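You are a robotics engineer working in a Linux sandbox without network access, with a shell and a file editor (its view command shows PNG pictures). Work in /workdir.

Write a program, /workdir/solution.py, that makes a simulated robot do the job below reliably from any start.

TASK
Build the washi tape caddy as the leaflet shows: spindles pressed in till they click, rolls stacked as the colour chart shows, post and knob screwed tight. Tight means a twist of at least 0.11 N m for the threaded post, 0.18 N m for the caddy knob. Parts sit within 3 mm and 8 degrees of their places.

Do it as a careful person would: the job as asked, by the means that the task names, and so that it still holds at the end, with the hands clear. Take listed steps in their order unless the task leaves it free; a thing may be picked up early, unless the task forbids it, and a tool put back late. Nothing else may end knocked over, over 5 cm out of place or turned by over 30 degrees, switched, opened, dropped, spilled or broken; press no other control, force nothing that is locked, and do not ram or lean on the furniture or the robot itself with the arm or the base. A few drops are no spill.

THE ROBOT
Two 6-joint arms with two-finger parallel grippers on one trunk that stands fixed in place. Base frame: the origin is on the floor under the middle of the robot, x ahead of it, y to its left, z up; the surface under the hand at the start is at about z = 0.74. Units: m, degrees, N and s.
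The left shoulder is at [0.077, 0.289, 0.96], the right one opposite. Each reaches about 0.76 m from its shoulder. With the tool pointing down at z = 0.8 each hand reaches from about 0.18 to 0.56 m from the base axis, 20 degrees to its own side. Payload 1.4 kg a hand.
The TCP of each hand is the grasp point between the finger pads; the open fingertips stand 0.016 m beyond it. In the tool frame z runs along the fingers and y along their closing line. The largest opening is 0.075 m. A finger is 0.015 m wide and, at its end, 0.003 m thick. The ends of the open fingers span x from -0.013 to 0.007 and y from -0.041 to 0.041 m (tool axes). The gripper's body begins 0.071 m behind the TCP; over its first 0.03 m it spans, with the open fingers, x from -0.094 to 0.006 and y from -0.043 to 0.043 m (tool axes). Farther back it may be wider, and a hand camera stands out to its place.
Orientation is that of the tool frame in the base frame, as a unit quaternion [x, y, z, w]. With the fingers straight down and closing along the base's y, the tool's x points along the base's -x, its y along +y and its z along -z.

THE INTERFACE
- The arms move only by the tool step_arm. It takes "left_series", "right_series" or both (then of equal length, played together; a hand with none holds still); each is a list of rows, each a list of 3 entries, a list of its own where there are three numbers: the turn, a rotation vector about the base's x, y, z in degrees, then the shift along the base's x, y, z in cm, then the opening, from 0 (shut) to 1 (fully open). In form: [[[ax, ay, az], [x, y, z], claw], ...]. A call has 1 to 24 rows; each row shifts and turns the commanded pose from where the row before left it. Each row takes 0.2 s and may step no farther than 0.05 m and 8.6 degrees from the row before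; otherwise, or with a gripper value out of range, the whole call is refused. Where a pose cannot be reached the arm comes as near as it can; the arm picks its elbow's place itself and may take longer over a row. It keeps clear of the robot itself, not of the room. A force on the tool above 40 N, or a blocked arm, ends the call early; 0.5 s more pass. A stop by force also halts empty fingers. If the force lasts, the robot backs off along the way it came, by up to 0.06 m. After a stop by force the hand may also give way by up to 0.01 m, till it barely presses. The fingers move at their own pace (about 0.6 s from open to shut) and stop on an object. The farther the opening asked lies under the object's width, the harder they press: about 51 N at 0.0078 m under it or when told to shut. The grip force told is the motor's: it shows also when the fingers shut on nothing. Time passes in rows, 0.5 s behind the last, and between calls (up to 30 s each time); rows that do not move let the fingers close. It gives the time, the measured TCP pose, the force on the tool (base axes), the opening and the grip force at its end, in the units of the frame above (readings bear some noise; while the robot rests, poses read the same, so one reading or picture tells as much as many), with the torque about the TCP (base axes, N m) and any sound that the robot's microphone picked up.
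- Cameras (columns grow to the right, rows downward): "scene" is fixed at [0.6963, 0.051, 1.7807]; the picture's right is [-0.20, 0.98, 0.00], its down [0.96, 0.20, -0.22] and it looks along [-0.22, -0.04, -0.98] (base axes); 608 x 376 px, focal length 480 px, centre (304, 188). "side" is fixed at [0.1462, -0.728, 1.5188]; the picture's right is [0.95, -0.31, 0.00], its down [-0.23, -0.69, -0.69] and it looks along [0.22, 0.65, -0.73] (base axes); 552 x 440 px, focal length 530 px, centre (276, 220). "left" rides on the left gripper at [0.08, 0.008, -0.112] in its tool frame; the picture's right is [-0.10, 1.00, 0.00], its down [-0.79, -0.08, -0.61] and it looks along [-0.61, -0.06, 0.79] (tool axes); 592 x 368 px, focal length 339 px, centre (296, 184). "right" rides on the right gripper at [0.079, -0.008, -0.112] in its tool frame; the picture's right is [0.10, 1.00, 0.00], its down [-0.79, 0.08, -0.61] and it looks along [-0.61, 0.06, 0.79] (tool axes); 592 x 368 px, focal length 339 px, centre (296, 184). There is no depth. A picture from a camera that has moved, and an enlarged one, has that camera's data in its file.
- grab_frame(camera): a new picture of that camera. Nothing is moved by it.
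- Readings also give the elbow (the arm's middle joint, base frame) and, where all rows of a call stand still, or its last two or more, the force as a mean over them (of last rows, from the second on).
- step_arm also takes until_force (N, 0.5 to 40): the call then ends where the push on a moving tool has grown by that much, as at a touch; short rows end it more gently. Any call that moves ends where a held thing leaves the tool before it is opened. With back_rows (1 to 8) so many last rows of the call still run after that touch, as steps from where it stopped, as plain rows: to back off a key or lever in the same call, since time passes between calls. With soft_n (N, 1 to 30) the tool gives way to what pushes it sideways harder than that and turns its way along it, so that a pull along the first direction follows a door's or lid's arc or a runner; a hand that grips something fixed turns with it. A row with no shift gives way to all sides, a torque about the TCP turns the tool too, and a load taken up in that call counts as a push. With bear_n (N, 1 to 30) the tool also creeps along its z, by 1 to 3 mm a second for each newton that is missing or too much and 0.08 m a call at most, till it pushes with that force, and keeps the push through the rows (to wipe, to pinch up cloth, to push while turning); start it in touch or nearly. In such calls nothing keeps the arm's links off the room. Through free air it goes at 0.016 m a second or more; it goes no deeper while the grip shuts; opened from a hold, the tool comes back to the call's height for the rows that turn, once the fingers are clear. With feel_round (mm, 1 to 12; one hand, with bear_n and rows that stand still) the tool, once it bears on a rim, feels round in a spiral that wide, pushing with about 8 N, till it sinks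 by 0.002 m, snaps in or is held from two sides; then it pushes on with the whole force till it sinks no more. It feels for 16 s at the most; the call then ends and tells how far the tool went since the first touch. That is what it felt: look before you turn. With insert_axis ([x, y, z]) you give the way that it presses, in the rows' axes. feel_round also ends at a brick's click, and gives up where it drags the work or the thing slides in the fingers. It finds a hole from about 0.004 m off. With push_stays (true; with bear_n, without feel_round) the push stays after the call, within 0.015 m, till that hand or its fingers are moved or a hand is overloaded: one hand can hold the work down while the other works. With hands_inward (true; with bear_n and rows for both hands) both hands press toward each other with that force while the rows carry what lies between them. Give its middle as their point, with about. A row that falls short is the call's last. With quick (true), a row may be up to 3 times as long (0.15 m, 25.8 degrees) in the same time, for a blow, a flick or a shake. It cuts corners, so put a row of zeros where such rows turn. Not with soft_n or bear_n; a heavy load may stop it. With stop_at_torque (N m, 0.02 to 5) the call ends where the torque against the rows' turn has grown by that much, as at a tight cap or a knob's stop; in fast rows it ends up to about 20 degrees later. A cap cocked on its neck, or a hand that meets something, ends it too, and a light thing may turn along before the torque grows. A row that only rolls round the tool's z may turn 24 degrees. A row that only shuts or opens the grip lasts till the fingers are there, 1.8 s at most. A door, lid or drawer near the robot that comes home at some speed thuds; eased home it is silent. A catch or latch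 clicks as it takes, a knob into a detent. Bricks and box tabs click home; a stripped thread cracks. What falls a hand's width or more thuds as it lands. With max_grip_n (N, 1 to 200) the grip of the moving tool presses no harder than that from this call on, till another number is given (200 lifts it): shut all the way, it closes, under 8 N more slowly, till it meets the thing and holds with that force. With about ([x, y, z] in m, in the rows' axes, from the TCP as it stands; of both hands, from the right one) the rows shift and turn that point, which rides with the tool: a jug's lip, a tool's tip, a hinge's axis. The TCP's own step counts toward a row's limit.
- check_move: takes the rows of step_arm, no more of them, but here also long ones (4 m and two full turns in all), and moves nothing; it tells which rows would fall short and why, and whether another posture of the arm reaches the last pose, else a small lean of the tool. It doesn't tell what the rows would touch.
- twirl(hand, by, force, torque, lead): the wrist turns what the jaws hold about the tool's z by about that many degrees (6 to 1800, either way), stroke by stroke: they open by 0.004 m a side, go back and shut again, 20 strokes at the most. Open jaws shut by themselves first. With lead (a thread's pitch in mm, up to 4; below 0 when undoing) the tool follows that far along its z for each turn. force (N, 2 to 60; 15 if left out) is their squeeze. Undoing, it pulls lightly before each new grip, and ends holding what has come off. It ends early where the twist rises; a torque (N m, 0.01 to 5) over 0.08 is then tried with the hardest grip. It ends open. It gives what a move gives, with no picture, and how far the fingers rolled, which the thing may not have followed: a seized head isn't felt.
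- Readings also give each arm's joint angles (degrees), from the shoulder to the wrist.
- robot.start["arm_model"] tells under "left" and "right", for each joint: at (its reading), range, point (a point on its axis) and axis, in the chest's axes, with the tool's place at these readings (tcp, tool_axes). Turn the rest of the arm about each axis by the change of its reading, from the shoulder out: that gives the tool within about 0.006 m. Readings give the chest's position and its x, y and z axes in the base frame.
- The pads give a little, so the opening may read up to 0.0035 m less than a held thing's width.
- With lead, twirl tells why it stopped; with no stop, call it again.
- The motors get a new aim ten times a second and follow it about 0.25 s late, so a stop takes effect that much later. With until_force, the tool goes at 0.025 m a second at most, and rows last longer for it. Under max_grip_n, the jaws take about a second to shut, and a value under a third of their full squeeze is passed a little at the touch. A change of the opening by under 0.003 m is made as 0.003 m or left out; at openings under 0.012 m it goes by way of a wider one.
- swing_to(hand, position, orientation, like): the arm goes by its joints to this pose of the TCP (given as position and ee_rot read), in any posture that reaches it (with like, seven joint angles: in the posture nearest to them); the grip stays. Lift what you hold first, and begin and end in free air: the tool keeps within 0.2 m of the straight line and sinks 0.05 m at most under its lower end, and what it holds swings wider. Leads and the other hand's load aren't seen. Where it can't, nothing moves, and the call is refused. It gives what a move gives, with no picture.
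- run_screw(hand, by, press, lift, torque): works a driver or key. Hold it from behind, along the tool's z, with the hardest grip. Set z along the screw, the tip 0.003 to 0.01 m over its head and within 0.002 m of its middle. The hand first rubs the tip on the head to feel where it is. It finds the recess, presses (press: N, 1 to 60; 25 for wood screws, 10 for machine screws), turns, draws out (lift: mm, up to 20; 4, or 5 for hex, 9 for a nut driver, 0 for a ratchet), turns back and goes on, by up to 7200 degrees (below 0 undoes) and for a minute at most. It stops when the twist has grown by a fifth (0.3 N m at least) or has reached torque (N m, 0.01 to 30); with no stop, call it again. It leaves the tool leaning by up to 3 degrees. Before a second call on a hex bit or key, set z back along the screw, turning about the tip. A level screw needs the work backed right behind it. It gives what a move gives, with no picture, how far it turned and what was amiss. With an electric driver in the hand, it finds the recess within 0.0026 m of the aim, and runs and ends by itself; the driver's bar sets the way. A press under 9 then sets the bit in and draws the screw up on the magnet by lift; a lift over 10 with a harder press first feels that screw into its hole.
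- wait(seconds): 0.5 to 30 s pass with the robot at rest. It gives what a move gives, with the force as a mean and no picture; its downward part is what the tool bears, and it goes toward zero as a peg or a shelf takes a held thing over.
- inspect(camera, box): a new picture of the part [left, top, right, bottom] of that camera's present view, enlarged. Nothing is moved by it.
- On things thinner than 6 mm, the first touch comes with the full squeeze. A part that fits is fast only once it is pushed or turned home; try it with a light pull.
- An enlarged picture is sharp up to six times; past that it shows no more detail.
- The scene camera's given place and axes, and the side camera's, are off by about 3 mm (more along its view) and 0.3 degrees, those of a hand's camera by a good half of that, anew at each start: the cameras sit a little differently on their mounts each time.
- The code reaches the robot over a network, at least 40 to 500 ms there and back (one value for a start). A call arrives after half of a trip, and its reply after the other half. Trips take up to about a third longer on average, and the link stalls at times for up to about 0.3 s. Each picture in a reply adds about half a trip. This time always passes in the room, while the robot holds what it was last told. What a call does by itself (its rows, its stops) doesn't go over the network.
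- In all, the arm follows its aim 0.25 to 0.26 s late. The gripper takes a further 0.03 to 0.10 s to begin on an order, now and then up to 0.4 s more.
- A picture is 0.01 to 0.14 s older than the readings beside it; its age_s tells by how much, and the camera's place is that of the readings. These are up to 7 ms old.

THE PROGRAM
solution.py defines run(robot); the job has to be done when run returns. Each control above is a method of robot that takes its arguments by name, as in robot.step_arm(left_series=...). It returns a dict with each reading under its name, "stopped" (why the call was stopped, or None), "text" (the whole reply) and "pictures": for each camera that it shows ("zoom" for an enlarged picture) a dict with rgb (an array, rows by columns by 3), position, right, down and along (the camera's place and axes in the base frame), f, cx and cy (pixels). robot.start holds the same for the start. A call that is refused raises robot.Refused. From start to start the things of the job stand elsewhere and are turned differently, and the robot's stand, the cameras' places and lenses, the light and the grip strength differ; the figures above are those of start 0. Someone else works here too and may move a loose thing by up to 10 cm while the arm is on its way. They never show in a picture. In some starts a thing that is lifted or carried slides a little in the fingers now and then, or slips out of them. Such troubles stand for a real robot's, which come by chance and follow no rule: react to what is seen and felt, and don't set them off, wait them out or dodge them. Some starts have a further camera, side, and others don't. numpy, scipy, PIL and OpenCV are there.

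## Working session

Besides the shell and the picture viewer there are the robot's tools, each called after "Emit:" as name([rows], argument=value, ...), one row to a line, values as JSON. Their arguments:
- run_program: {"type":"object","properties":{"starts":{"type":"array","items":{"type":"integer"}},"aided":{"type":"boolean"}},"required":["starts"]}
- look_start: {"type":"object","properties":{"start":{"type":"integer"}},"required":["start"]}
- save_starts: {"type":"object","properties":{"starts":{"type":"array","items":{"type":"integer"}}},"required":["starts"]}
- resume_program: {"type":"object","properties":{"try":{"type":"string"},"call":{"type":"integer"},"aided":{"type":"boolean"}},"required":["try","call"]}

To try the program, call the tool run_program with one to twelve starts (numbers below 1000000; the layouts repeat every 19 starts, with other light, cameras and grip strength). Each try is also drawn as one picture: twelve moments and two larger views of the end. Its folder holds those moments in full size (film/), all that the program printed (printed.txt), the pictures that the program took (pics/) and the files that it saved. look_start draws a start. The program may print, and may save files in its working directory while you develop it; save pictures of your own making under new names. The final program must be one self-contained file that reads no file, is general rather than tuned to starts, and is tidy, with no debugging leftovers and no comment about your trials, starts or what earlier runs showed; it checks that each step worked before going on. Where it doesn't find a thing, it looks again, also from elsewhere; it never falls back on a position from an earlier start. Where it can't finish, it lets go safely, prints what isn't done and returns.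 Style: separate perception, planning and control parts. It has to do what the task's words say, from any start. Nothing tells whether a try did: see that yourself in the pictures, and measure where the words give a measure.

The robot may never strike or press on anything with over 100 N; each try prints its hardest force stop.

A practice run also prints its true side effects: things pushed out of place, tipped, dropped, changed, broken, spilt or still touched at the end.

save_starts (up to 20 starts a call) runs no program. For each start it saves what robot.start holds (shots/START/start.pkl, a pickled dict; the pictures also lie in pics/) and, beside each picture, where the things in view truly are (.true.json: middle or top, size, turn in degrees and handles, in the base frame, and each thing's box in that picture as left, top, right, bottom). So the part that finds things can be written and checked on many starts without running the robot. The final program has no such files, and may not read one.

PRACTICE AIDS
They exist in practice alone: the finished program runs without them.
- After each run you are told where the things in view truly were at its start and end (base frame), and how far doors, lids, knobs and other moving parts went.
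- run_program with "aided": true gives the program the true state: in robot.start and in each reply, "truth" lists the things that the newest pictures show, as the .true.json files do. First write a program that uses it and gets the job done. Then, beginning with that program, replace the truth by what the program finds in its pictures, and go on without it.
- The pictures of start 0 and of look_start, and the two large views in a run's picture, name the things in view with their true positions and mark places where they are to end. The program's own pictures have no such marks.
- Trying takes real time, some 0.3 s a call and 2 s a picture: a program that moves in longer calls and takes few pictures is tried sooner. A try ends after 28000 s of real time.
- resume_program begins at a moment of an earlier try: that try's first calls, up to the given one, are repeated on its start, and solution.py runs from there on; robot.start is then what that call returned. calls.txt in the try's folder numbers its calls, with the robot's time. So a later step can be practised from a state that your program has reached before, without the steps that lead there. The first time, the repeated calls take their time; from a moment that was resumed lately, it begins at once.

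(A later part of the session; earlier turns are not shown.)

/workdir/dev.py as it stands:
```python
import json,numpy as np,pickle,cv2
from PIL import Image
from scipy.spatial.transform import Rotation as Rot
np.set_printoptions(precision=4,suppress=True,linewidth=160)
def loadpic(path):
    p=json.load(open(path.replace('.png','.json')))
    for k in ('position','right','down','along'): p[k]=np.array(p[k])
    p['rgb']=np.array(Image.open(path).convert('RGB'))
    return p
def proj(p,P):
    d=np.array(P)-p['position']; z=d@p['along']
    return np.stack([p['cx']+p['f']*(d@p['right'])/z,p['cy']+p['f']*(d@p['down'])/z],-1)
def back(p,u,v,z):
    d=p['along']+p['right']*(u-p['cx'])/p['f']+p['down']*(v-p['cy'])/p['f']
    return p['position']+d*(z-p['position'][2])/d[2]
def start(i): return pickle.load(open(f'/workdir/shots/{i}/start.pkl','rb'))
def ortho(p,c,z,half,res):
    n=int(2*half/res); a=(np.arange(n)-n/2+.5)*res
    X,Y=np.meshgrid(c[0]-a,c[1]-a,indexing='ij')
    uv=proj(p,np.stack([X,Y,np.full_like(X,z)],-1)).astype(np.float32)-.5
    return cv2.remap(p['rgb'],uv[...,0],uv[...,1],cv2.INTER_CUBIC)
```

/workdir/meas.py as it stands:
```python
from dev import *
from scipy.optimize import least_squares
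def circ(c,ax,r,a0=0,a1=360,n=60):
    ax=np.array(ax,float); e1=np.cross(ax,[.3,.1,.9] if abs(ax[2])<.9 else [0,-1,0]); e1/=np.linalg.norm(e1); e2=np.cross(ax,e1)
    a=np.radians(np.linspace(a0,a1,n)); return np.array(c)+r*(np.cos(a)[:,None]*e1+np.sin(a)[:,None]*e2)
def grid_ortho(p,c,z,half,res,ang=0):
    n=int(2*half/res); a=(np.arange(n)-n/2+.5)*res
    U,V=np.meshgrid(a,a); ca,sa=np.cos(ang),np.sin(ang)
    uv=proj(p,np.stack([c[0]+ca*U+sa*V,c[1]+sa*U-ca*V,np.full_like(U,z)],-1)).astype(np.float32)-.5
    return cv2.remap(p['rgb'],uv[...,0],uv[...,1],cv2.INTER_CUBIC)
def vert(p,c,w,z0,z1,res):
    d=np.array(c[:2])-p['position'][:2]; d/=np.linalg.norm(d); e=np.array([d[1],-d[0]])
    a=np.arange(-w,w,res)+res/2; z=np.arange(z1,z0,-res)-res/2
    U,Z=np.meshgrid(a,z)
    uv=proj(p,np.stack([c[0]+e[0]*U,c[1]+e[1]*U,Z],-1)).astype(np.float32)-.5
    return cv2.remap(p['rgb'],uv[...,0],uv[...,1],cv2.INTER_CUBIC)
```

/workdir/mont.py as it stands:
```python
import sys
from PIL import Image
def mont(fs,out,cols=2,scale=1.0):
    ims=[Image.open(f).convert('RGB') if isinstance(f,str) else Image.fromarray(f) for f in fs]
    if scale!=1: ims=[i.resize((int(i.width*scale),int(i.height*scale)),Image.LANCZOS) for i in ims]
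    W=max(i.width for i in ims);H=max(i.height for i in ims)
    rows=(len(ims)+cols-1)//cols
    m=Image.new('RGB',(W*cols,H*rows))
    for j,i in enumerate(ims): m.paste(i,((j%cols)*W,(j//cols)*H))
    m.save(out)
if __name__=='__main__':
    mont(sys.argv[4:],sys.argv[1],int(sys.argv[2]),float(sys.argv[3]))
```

Emit:
run_program(starts=[13], aided=true)

```text
start 13: the program ran to its end; ended at 58 s after 50 calls; force stops 0; side effects: none; picture: runs/007_start13/film.png
truly, at the start (base frame, m): black washi roll middle [0.481, 0.362, 0.756], turned -93.0 degrees; brown washi roll middle [0.19, -0.177, 0.747], turned -70.0 degrees; grey washi roll middle [0.191, -0.101, 0.747], turned 67.0 degrees; white washi roll middle [0.321, -0.285, 0.756], turned -85.0 degrees; red washi roll middle [0.187, 0.174, 0.747], turned 66.0 degrees; orange washi roll middle [0.333, 0.149, 0.756], turned -56.0 degrees; yellow washi roll middle [0.417, 0.369, 0.756], turned -13.0 degrees; pink washi roll middle [0.38, -0.175, 0.756], turned 78.0 degrees; purple washi roll middle [0.449, -0.094, 0.756], turned -130.0 degrees; blue washi roll middle [0.244, -0.248, 0.755], turned 24.0 degrees; teal washi roll middle [0.19, 0.105, 0.747], turned 35.0 degrees; green washi roll middle [0.193, 0.39, 0.747], turned -26.0 degrees; three-armed plate middle [0.489, -0.22, 0.761], turned -90.0 degrees; threaded post middle [0.51, -0.105, 0.79], turned 90.0 degrees; spindle middle [0.34, 0.301, 0.76], turned 36.0 degrees; spindle middle [0.208, 0.264, 0.751], turned 67.0 degrees
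truly, at the end (base frame, m): black washi roll middle [0.481, 0.362, 0.756], turned -93.0 degrees; brown washi roll middle [0.19, -0.177, 0.747], turned -70.0 degrees; grey washi roll middle [0.191, -0.101, 0.747], turned 67.0 degrees; white washi roll middle [0.321, -0.285, 0.756], turned -85.0 degrees; red washi roll middle [0.187, 0.174, 0.747], turned 66.0 degrees; orange washi roll middle [0.333, 0.149, 0.756], turned -56.0 degrees; yellow washi roll middle [0.417, 0.369, 0.756], turned -13.0 degrees; pink washi roll middle [0.38, -0.175, 0.756], turned 78.0 degrees; purple washi roll middle [0.449, -0.094, 0.756], turned -130.0 degrees; blue washi roll middle [0.244, -0.248, 0.755], turned 24.0 degrees; teal washi roll middle [0.19, 0.105, 0.747], turned 35.0 degrees; green washi roll middle [0.193, 0.39, 0.747], turned -26.0 degrees; three-armed plate middle [0.489, -0.22, 0.761], turned -90.0 degrees; threaded post middle [0.51, -0.105, 0.79], turned 90.0 degrees; spindle middle [0.349, 0.303, 0.761], turned 9.0 degrees; spindle middle [0.208, 0.264, 0.751], turned 67.0 degrees
 21.8 None [0.3309 0.0241 0.8607] [-3.7, -4.7, -1.4] [0.02, -0.02, 0.03] 0.0 43.3 []
 23.3 None [0.3276 0.0269 0.7813] [0.2, -1.7, 1.8] [0.0, 0.01, 0.03] 0.0 43.2 []
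down 25.7 stopped in row 9 (right hand): the force on the tool changed by as much as was asked; the commanded pose now lies on the row's line, as far along as the tool got [0.3284 0.0257 0.7668] [2.7, 3.1, 2.4] [-0.03, 0.06, -0.03] 0.0 43.4 []
 26.8 None [0.3285 0.0256 0.7697] [1.9, 1.8, -1.6] [0.02, -0.02, 0.0] 0.0 42.8 []
push 28.7 None [0.3318 0.0259 0.7713] [-2.8, -1.5, 0.1] [0.04, 0.01, -0.01] 0.0 43.6 []
push 30.2 None [0.3351 0.0261 0.7713] [-2.8, -4.0, 1.7] [0.02, 0.0, -0.02] 0.0 43.3 []
push 31.7 None [0.338  0.0256 0.7709] [-1.5, -0.3, 0.5] [0.03, -0.01, -0.01] 0.0 43.2 []
push 33.2 None [0.3412 0.0259 0.7704] [0.1, 1.3, 0.3] [0.02, -0.01, -0.02] 0.0 42.7 []
push 34.7 None [0.3444 0.0261 0.7709] [-3.8, -3.1, 1.0] [0.0, -0.02, -0.05] 0.0 43.6 []
push 36.2 None [0.3475 0.0259 0.7707] [-3.7, -3.7, 0.7] [0.0, -0.02, -0.03] 0.0 43.6 []
push 37.7 None [0.3504 0.0266 0.7709] [-4.1, -3.9, 0.0] [0.07, 0.01, -0.04] 0.0 43.3 []
push 39.3 None [0.3531 0.0263 0.7708] [-2.6, -3.6, 0.6] [0.01, 0.02, 0.0] 0.0 43.7 []
push 40.8 None [0.3557 0.0265 0.7714] [-3.0, -2.8, 0.9] [0.01, -0.12, -0.02] 0.0 43.0 []
push 42.3 None [0.3562 0.0263 0.7714] [-5.1, -2.1, 3.4] [0.03, -0.1, 0.04] 0.0 43.2 []
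push 43.9 None [0.3566 0.0261 0.7716] [-4.4, -1.3, 2.5] [0.0, -0.09, 0.01] 0.0 43.5 []
push 45.4 None [0.3578 0.0258 0.7721] [-6.3, -2.7, 1.7] [0.0, -0.01, -0.04] 0.0 43.3 []
push 46.9 None [0.3588 0.0256 0.7726] [-6.3, -2.6, 2.3] [0.01, -0.05, -0.03] 0.0 42.9 []
push 48.4 None [0.361  0.0253 0.773 ] [-6.8, -3.2, 3.0] [0.03, -0.02, 0.0] 0.0 42.9 []
push 50.0 None [0.3625 0.0249 0.7734] [-7.2, -2.7, 2.0] [-0.01, 0.03, -0.01] 0.0 43.3 []
push 51.5 None [0.3656 0.0246 0.7736] [-6.9, -4.5, 3.1] [0.06, 0.03, -0.02] 0.0 43.5 []
```

```bash
cd /workdir; python3 - <<'E'
from meas import *
from mont import mont
P=pickle.load(open('runs/007_start13/pics.pkl','rb'))
c=[.44,.025]
ims=[grid_ortho(p,c,.765,.1,.0005) for p in (P['base','scene'],P['b1'],P['b2'])]
ims+=[grid_ortho(P['plate','scene'],[.48,-.22],.765,.08,.0004), vert(P['post','side'],[.51,-.105],.04,.74,.84,.00025), vert(P['knob','side'],[.41,.2],.04,.735,.80,.0002)]
mont(ims,'tmp/a.png',3)
E
```

```text
(no output)
```

View /workdir/tmp/a.png

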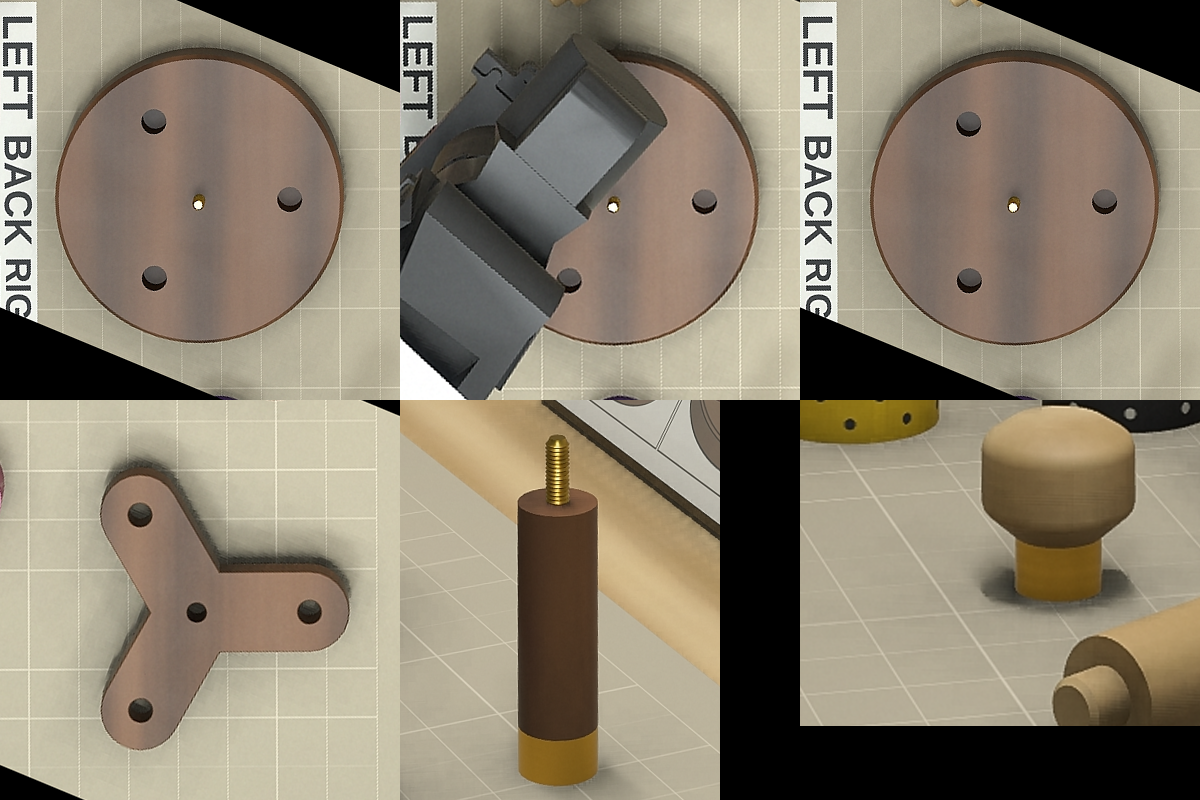

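```bash
mkdir -p /workdir/src; cd /workdir; cat > measure2.py <<'E'
from meas import *
from scipy.ndimage import map_coordinates,gaussian_filter
P=pickle.load(open('runs/007_start13/pics.pkl','rb'))
def prep(p): 
    if 'g' not in p: p['g']=gaussian_filter(np.log(p['rgb']+20.),(.7,.7,0))
    return p['g']
def search(p,pts,tan,span):
    uv=proj(p,pts); t=proj(p,pts+1e-4*tan)-uv; t/=np.linalg.norm(t,axis=1)[:,None]; n=np.c_[t[:,1],-t[:,0]]
    s=np.arange(-span,span+.01,.25); S=uv[:,None]+s[None,:,None]*n[:,None]-.5
    g=prep(p); v=np.stack([map_coordinates(g[...,k],[S[...,1],S[...,0]],order=3,mode='nearest') for k in range(3)],-1)
    m=np.linalg.norm(v[:,2:]-v[:,:-2],axis=-1); k=m.argmax(1)
    H,W=g.shape[:2]; ok=(k>0)&(k<m.shape[1]-1)&(uv[:,0]>3)&(uv[:,0]<W-3)&(uv[:,1]>3)&(uv[:,1]<H-3)
    return uv+s[1:-1][k][:,None]*n,n,ok*np.minimum(m.max(1)/.03,1)
def C(c,ax,r,a0=0,a1=360,n=40):
    p=circ(c,ax,r,a0,a1,n); return p,np.cross(ax,p-c)/r
def side(p,c0,c1,r,r1=None):
    c0=np.array(c0);c1=np.array(c1);ax=(c1-c0)/np.linalg.norm(c1-c0); e=p['position']-c0; e-=ax*(e@ax); d=np.linalg.norm(e); e/=d; f=np.cross(ax,e); out=[]
    for sg in(1,-1):
        o=(e*r/d+sg*f*np.sqrt(1-(r/d)**2)); t=np.linspace(.1,.9,15)[:,None]
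        out.append((c0+t*(c1-c0)+o*r,np.tile(ax,(15,1))))
    return out
def az(p,c):
    e=p['position']-c; return np.degrees(np.arctan2(e[1],e[0]))
def solve(model,x0,name,spans=(10,6,4,2.5,2)):
    keys=list(x0); x=np.array([x0[k] for k in keys],float)
    for span in spans:
        M=model(dict(zip(keys,x))); obs=[search(p,a,t,span) for p,(a,t) in M]
        def f(y): return np.concatenate([((proj(p,a)-o[0])*o[1]).sum(1)*o[2] for (p,(a,t)),o in zip(model(dict(zip(keys,y))),obs)]+[(y-x)*50])
        r=least_squares(f,x,loss='cauchy',f_scale=span/5,x_scale=1e-3); x=r.x
    print(name,{k:round(v*1e3,2) for k,v in zip(keys,x.tolist())},np.median(abs(r.fun)).round(2))
    ims={}
    for p,(a,t) in model(dict(zip(keys,x))):
        im=ims.setdefault(id(p),p['rgb'].copy())
        for u in proj(p,a): cv2.circle(im,(int(u[0]),int(u[1])),0,(0,255,255),1)
    return list(ims.values())
Z=np.array([0,0,1.]); out=[]
def V(*a): return np.array(a,float)
def base(x):
    M=[]
    for cam,k in(('side','a'),('scene','b')):
        p=P['base',cam]; c=V(x[k+'x'],x[k+'y'],.749); a=az(p,c)
        M+=[(p,C(c+Z*(x['h']-x['ch']),Z,x['R'],a+100,a+260) if cam=='scene' else C(c+Z*(x['h']-x['ch']),Z,x['R'],a-80,a+80)),(p,C(c,Z,x['R'],a-70,a+70))]
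        if cam=='side': M+=[(p,C(c+Z*x['h'],Z,x['R2'],a+130,a+230)),(p,C(c+Z*x['h'],Z,x['R2'],a-60,a+60))]+[(p,s) for s in side(p,c,c+Z*.013,x['R'])]+[(p,s) for s in side(p,c+Z*x['h'],c+Z*.023,x['rs'])]
        for j in range(3):
            t=x[k+'t']*10+j*2*np.pi/3; M.append((p,C(c+V(np.cos(t)*x['rh'],np.sin(t)*x['rh'],x['h']),Z,x['r'])))
    return M
out+=solve(base,dict(ax=.44,ay=.025,bx=.44,by=.025,at=0,bt=0,R=.072,R2=.070,h=.016,ch=.002,rh=.045,r=.006,rs=.003),'base',(25,15,10,6,4,2.5,2))
def roll(x):
    M=[]
    for cam,k in(('side','a'),('scene','b')):
        p=P['roll',cam]; c=V(x[k+'x'],x[k+'y'],.749); a=az(p,c)
        M+=[(p,C(c+Z*x['h'],Z,x['R'])),(p,C(c+Z*x['h'],Z,x['r'])),(p,C(c,Z,x['R'],a-70,a+70))]
    return M
out+=solve(roll,dict(ax=.321,ay=-.285,bx=.321,by=-.285,R=.019,r=.013,h=.015),'roll',(25,15,10,6,4,2.5,2))
def post(x):
    p=P['post','side']; c=V(x['x'],x['y'],.749); a=az(p,c)
    return [(p,s) for s in side(p,c,c+Z*x['h'],x['R'])+side(p,c+Z*.071,c+Z*.08,x['rs'])+[C(c,Z,x['R'],a-80,a+80),C(c+Z*x['hc'],Z,x['R'],a-80,a+80),C(c+Z*x['h'],Z,x['R'])]]
out+=solve(post,dict(x=.51,y=-.105,R=.01,h=.066,hc=.011,rs=.003),'post',(20,10,6,4,2.5,2))
def plate(x):
    M=[]
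    for cam,k in(('side','a'),('scene','b')):
        p=P['plate',cam]; c=V(x[k+'x'],x[k+'y'],.765)
        M.append((p,C(c,Z,x['rc'])))
        for j in range(3):
            t=x[k+'t']*10+j*2*np.pi/3; e=V(np.cos(t),np.sin(t),0); f=np.cross(Z,e); d=np.degrees(t)
            M+=[(p,C(c+e*x['rh'],Z,x['r'])),(p,C(c+e*x['re'],Z,x['w'],d-90,d+90))]
            for sg in(1,-1): M.append((p,(c+np.linspace(.012,.045,12)[:,None]*e+sg*f*x['w'],np.tile(e,(12,1)))))
    return M
out+=solve(plate,dict(ax=.48,ay=-.22,bx=.479,by=-.222,at=0,bt=0,rh=.045,re=.045,w=.016,r=.0047,rc=.004),'plate',(15,10,6,4,2.5,2))
from mont import mont
mont(out[:1]+out[2:3]+out[4:6],'tmp/a.png',2)
E
python3 measure2.py; python3 - <<'E'
from meas import *
from mont import mont
P=pickle.load(open('runs/007_start13/pics.pkl','rb'))
p=P['sp','scene']; a=grid_ortho(p,[.338,.30],.7605,.055,.000125,np.radians(-55))
k=P['knob','scene']; b=grid_ortho(k,[.41,.2],.778,.025,.000125)
Image.fromarray(a).save('tmp/sp.png'); Image.fromarray(b).save('tmp/k.png')
mont([a,b],'tmp/b.png',2)
E
```

```text
base {'ax': 438.29, 'ay': 26.4, 'bx': 438.87, 'by': 22.06, 'at': 0.23, 'bt': 0.7, 'R': 69.7, 'R2': 73.31, 'h': 17.07, 'ch': 1.58, 'rh': 45.05, 'r': 3.01, 'rs': 0.0} 0.25
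roll {'ax': 319.7, 'ay': -287.13, 'bx': 321.34, 'by': -291.02, 'R': 19.95, 'r': 13.27, 'h': 15.06} 0.16
post {'x': 508.62, 'y': -106.57, 'R': 9.96, 'h': 66.26, 'hc': 11.03, 'rs': 2.84} 0.21
plate {'ax': 476.77, 'ay': -221.91, 'bx': 478.67, 'by': -225.1, 'at': 0.29, 'bt': 0.49, 'rh': 45.04, 're': 44.97, 'w': 15.92, 'r': 4.75, 'rc': 3.87} 0.24
```

View /workdir/tmp/a.png

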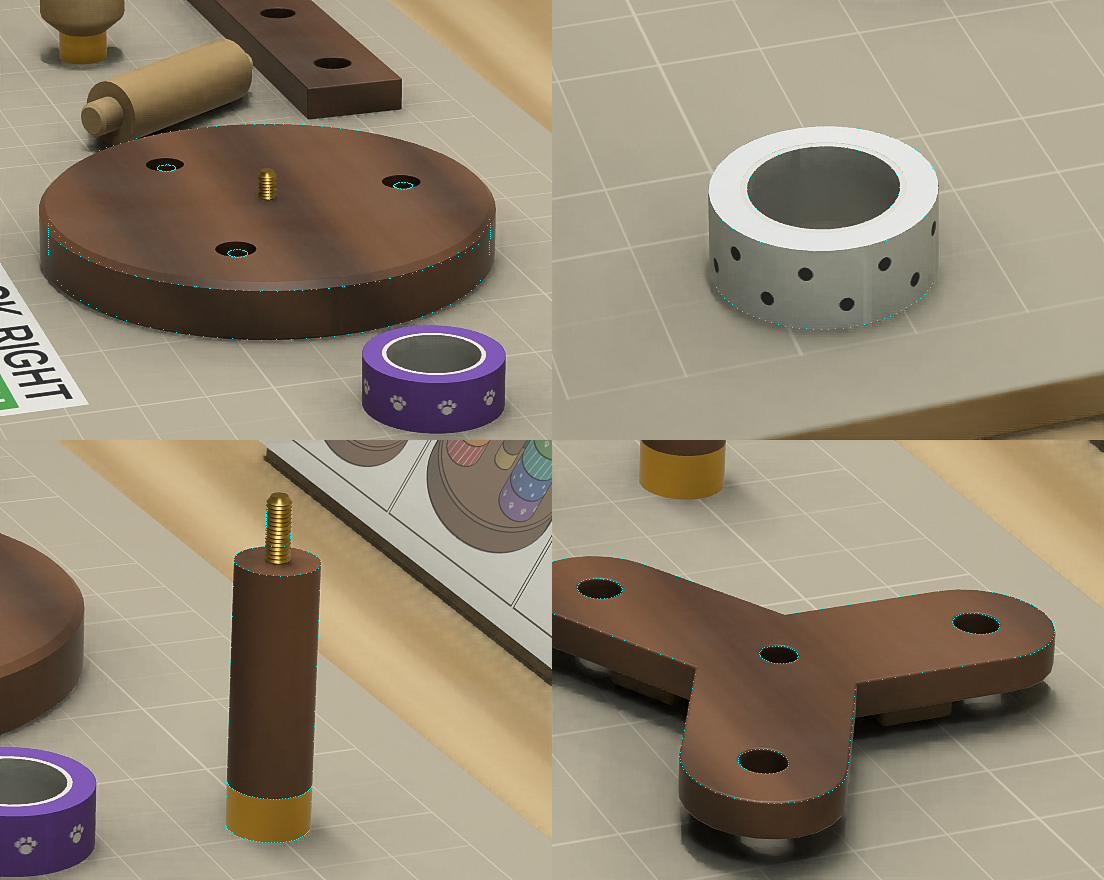

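```bash
cd /workdir; python3 - <<'E'
src=open('measure2.py').read().split("out+=solve(base")[0]
exec(src)
out+=solve(base,dict(ax=.4383,ay=.0235,bx=.4392,by=.0215,at=0,bt=0,R=.072,R2=.070,h=.018,ch=.002,rh=.045,r=.006,rs=.003),'base',(6,4,3,2.5,2))
p=P['base','side']
from mont import mont
sp=grid_ortho(P['sp','scene'],[.338,.296],.7605,.05,.000125,np.radians(125))[250:550]
k=vert(P['knob','side'],[.4135,.1965],.025,.74,.795,.000125)
st=vert(p,[.4383,.0235],.015,.76,.785,.0000625)
Image.fromarray(sp).save('tmp/sp.png')
# knob position from both views
for cam in('side','scene'): print(cam,P['knob',cam]['position'],proj(P['knob',cam],[.41,.2,.749]))
mont([out[0],P['knob','side']['rgb'],P['knob','scene']['rgb'],st],'tmp/a.png',2)
im=Image.open('tmp/a.png'); m=Image.new('RGB',(im.width,im.height+300)); m.paste(im,(0,0)); m.paste(Image.fromarray(sp),(0,im.height)); m.save('tmp/a.png')
E
```

```text
base {'ax': 438.47, 'ay': 29.0, 'bx': 438.44, 'by': 19.45, 'at': 0.26, 'bt': 0.26, 'R': 72.05, 'R2': 69.91, 'h': 17.46, 'ch': 1.99, 'rh': 45.05, 'r': 6.12, 'rs': 2.56} 0.21
side [ 0.1682 -0.8188  1.1039] [276.57   254.0072]
scene [0.5267 0.4084 2.1005] [303.5852 192.3908]
```

View /workdir/tmp/a.png

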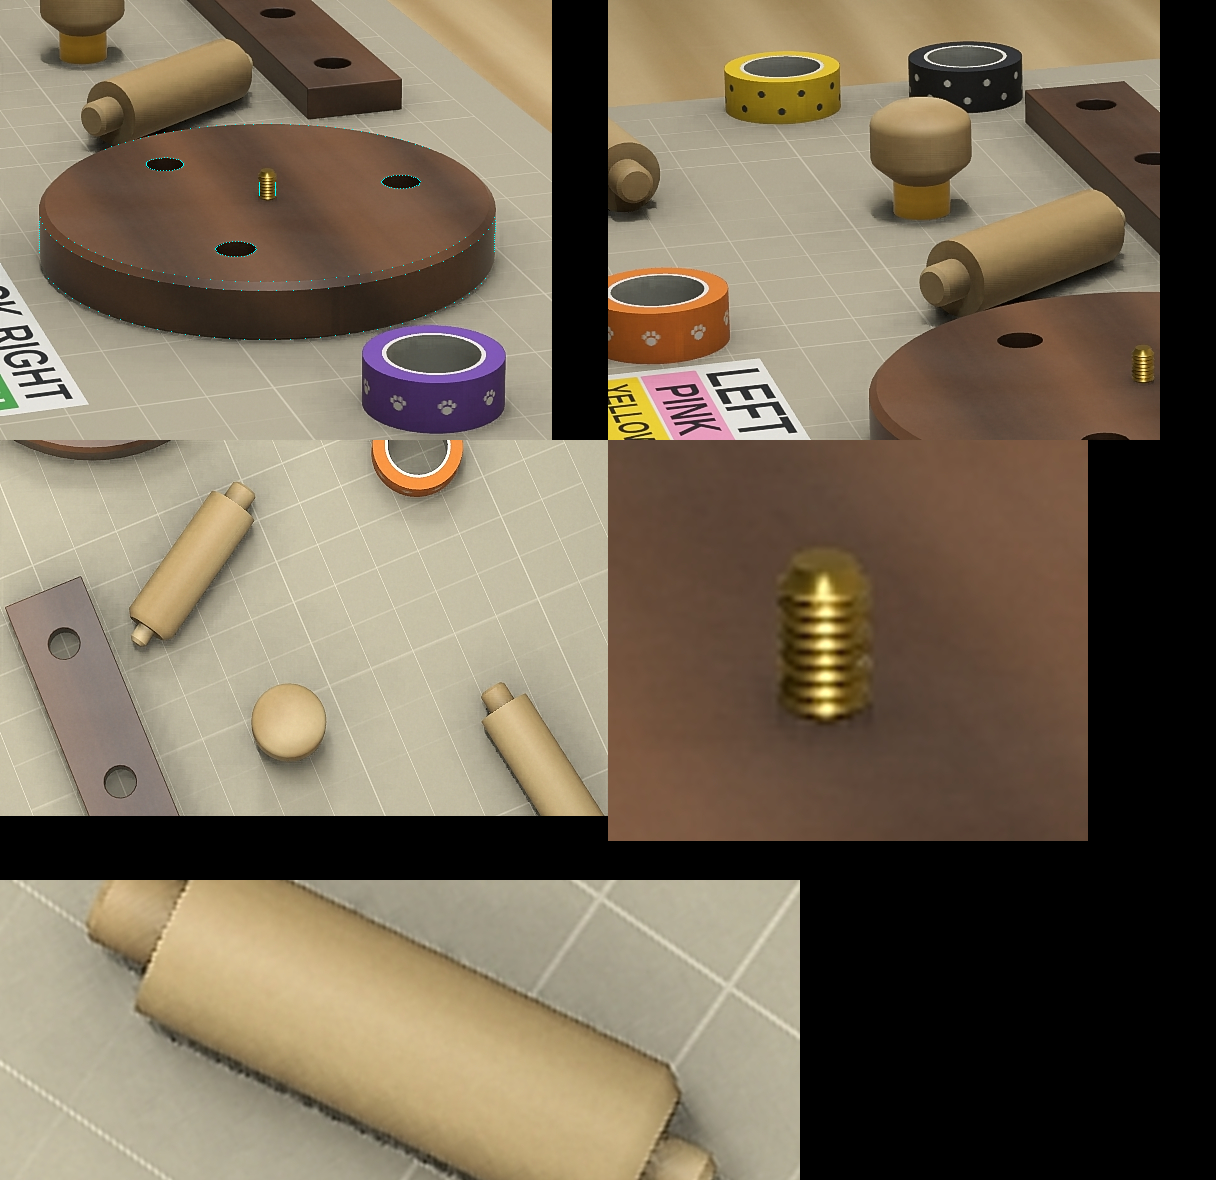

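```bash
cd /workdir; python3 - <<'E'
from meas import *
from mont import mont
P=pickle.load(open('runs/007_start13/pics.pkl','rb'))
p=P['knob','scene']
a=back(p,241,491-440,.7605); b=back(p,139,641-440,.7605); d=b-a; print(a,b,np.linalg.norm(d))
def ticks(im,step):
    im=im.copy()
    for x in range(0,im.shape[1],step): im[:6 if x%(5*step) else 14,x]=(255,0,0); im[-6 if x%(5*step) else -14:,x]=(255,0,0)
    for y in range(0,im.shape[0],step): im[y,:6 if y%(5*step) else 14]=(255,0,0); im[y,-6 if y%(5*step) else -14:]=(255,0,0)
    return im
sp=ticks(grid_ortho(p,(a+b)/2,.7605,.05,.0001,np.arctan2(d[1],d[0]))[350:650],10)
q=P['knob','side']; c=back(q,921-608,218,.749); e=c-q['position']; e[2]=0; c=c+e/np.linalg.norm(e)*.0085; print(c)
k=ticks(vert(q,c,.025,.739,.789,.0001),10)
print('elev',np.degrees(np.arctan2(q['position'][2]-.77,np.linalg.norm(e))))
ims=[]
for yaw in(18,108):
    r=P['read',yaw]; v=P['hand',yaw]; R=Rot.from_quat(r['right_ee_rot']).as_matrix(); t=np.array(r['right_position'])
    print(R.T@(v['position']-t))
    u=np.arange(-.12,.12,.0004); w=np.arange(-.17,.03,.0004); U,W=np.meshgrid(u,w)
    L=np.stack([U,np.full_like(U,-.04),W],-1) if yaw==18 else np.stack([np.full_like(U,.007),U,W],-1)
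    uv=proj(v,t+L@R.T).astype(np.float32)-.5
    im=cv2.remap(v['rgb'],uv[...,0],uv[...,1],cv2.INTER_CUBIC); im=(255*(im/255.)**.6).astype(np.uint8)
    ims.append(ticks(im,25))
m=Image.new('RGB',(1500,1000)); m.paste(Image.fromarray(sp),(0,0)); m.paste(Image.fromarray(k),(1000,0)); m.paste(Image.fromarray(ims[0]),(0,500)); m.paste(Image.fromarray(ims[1]),(650,500)); m.save('tmp/a.png')
E
```

```text
[0.4121 0.1329 0.7605] [0.4789 0.1777 0.7605] 0.08044319257518906
[0.4315 0.2392 0.749 ]
elev 17.15394142450943
[ 0.3493 -0.4852 -0.1846]
[ 0.485   0.3475 -0.1853]
```

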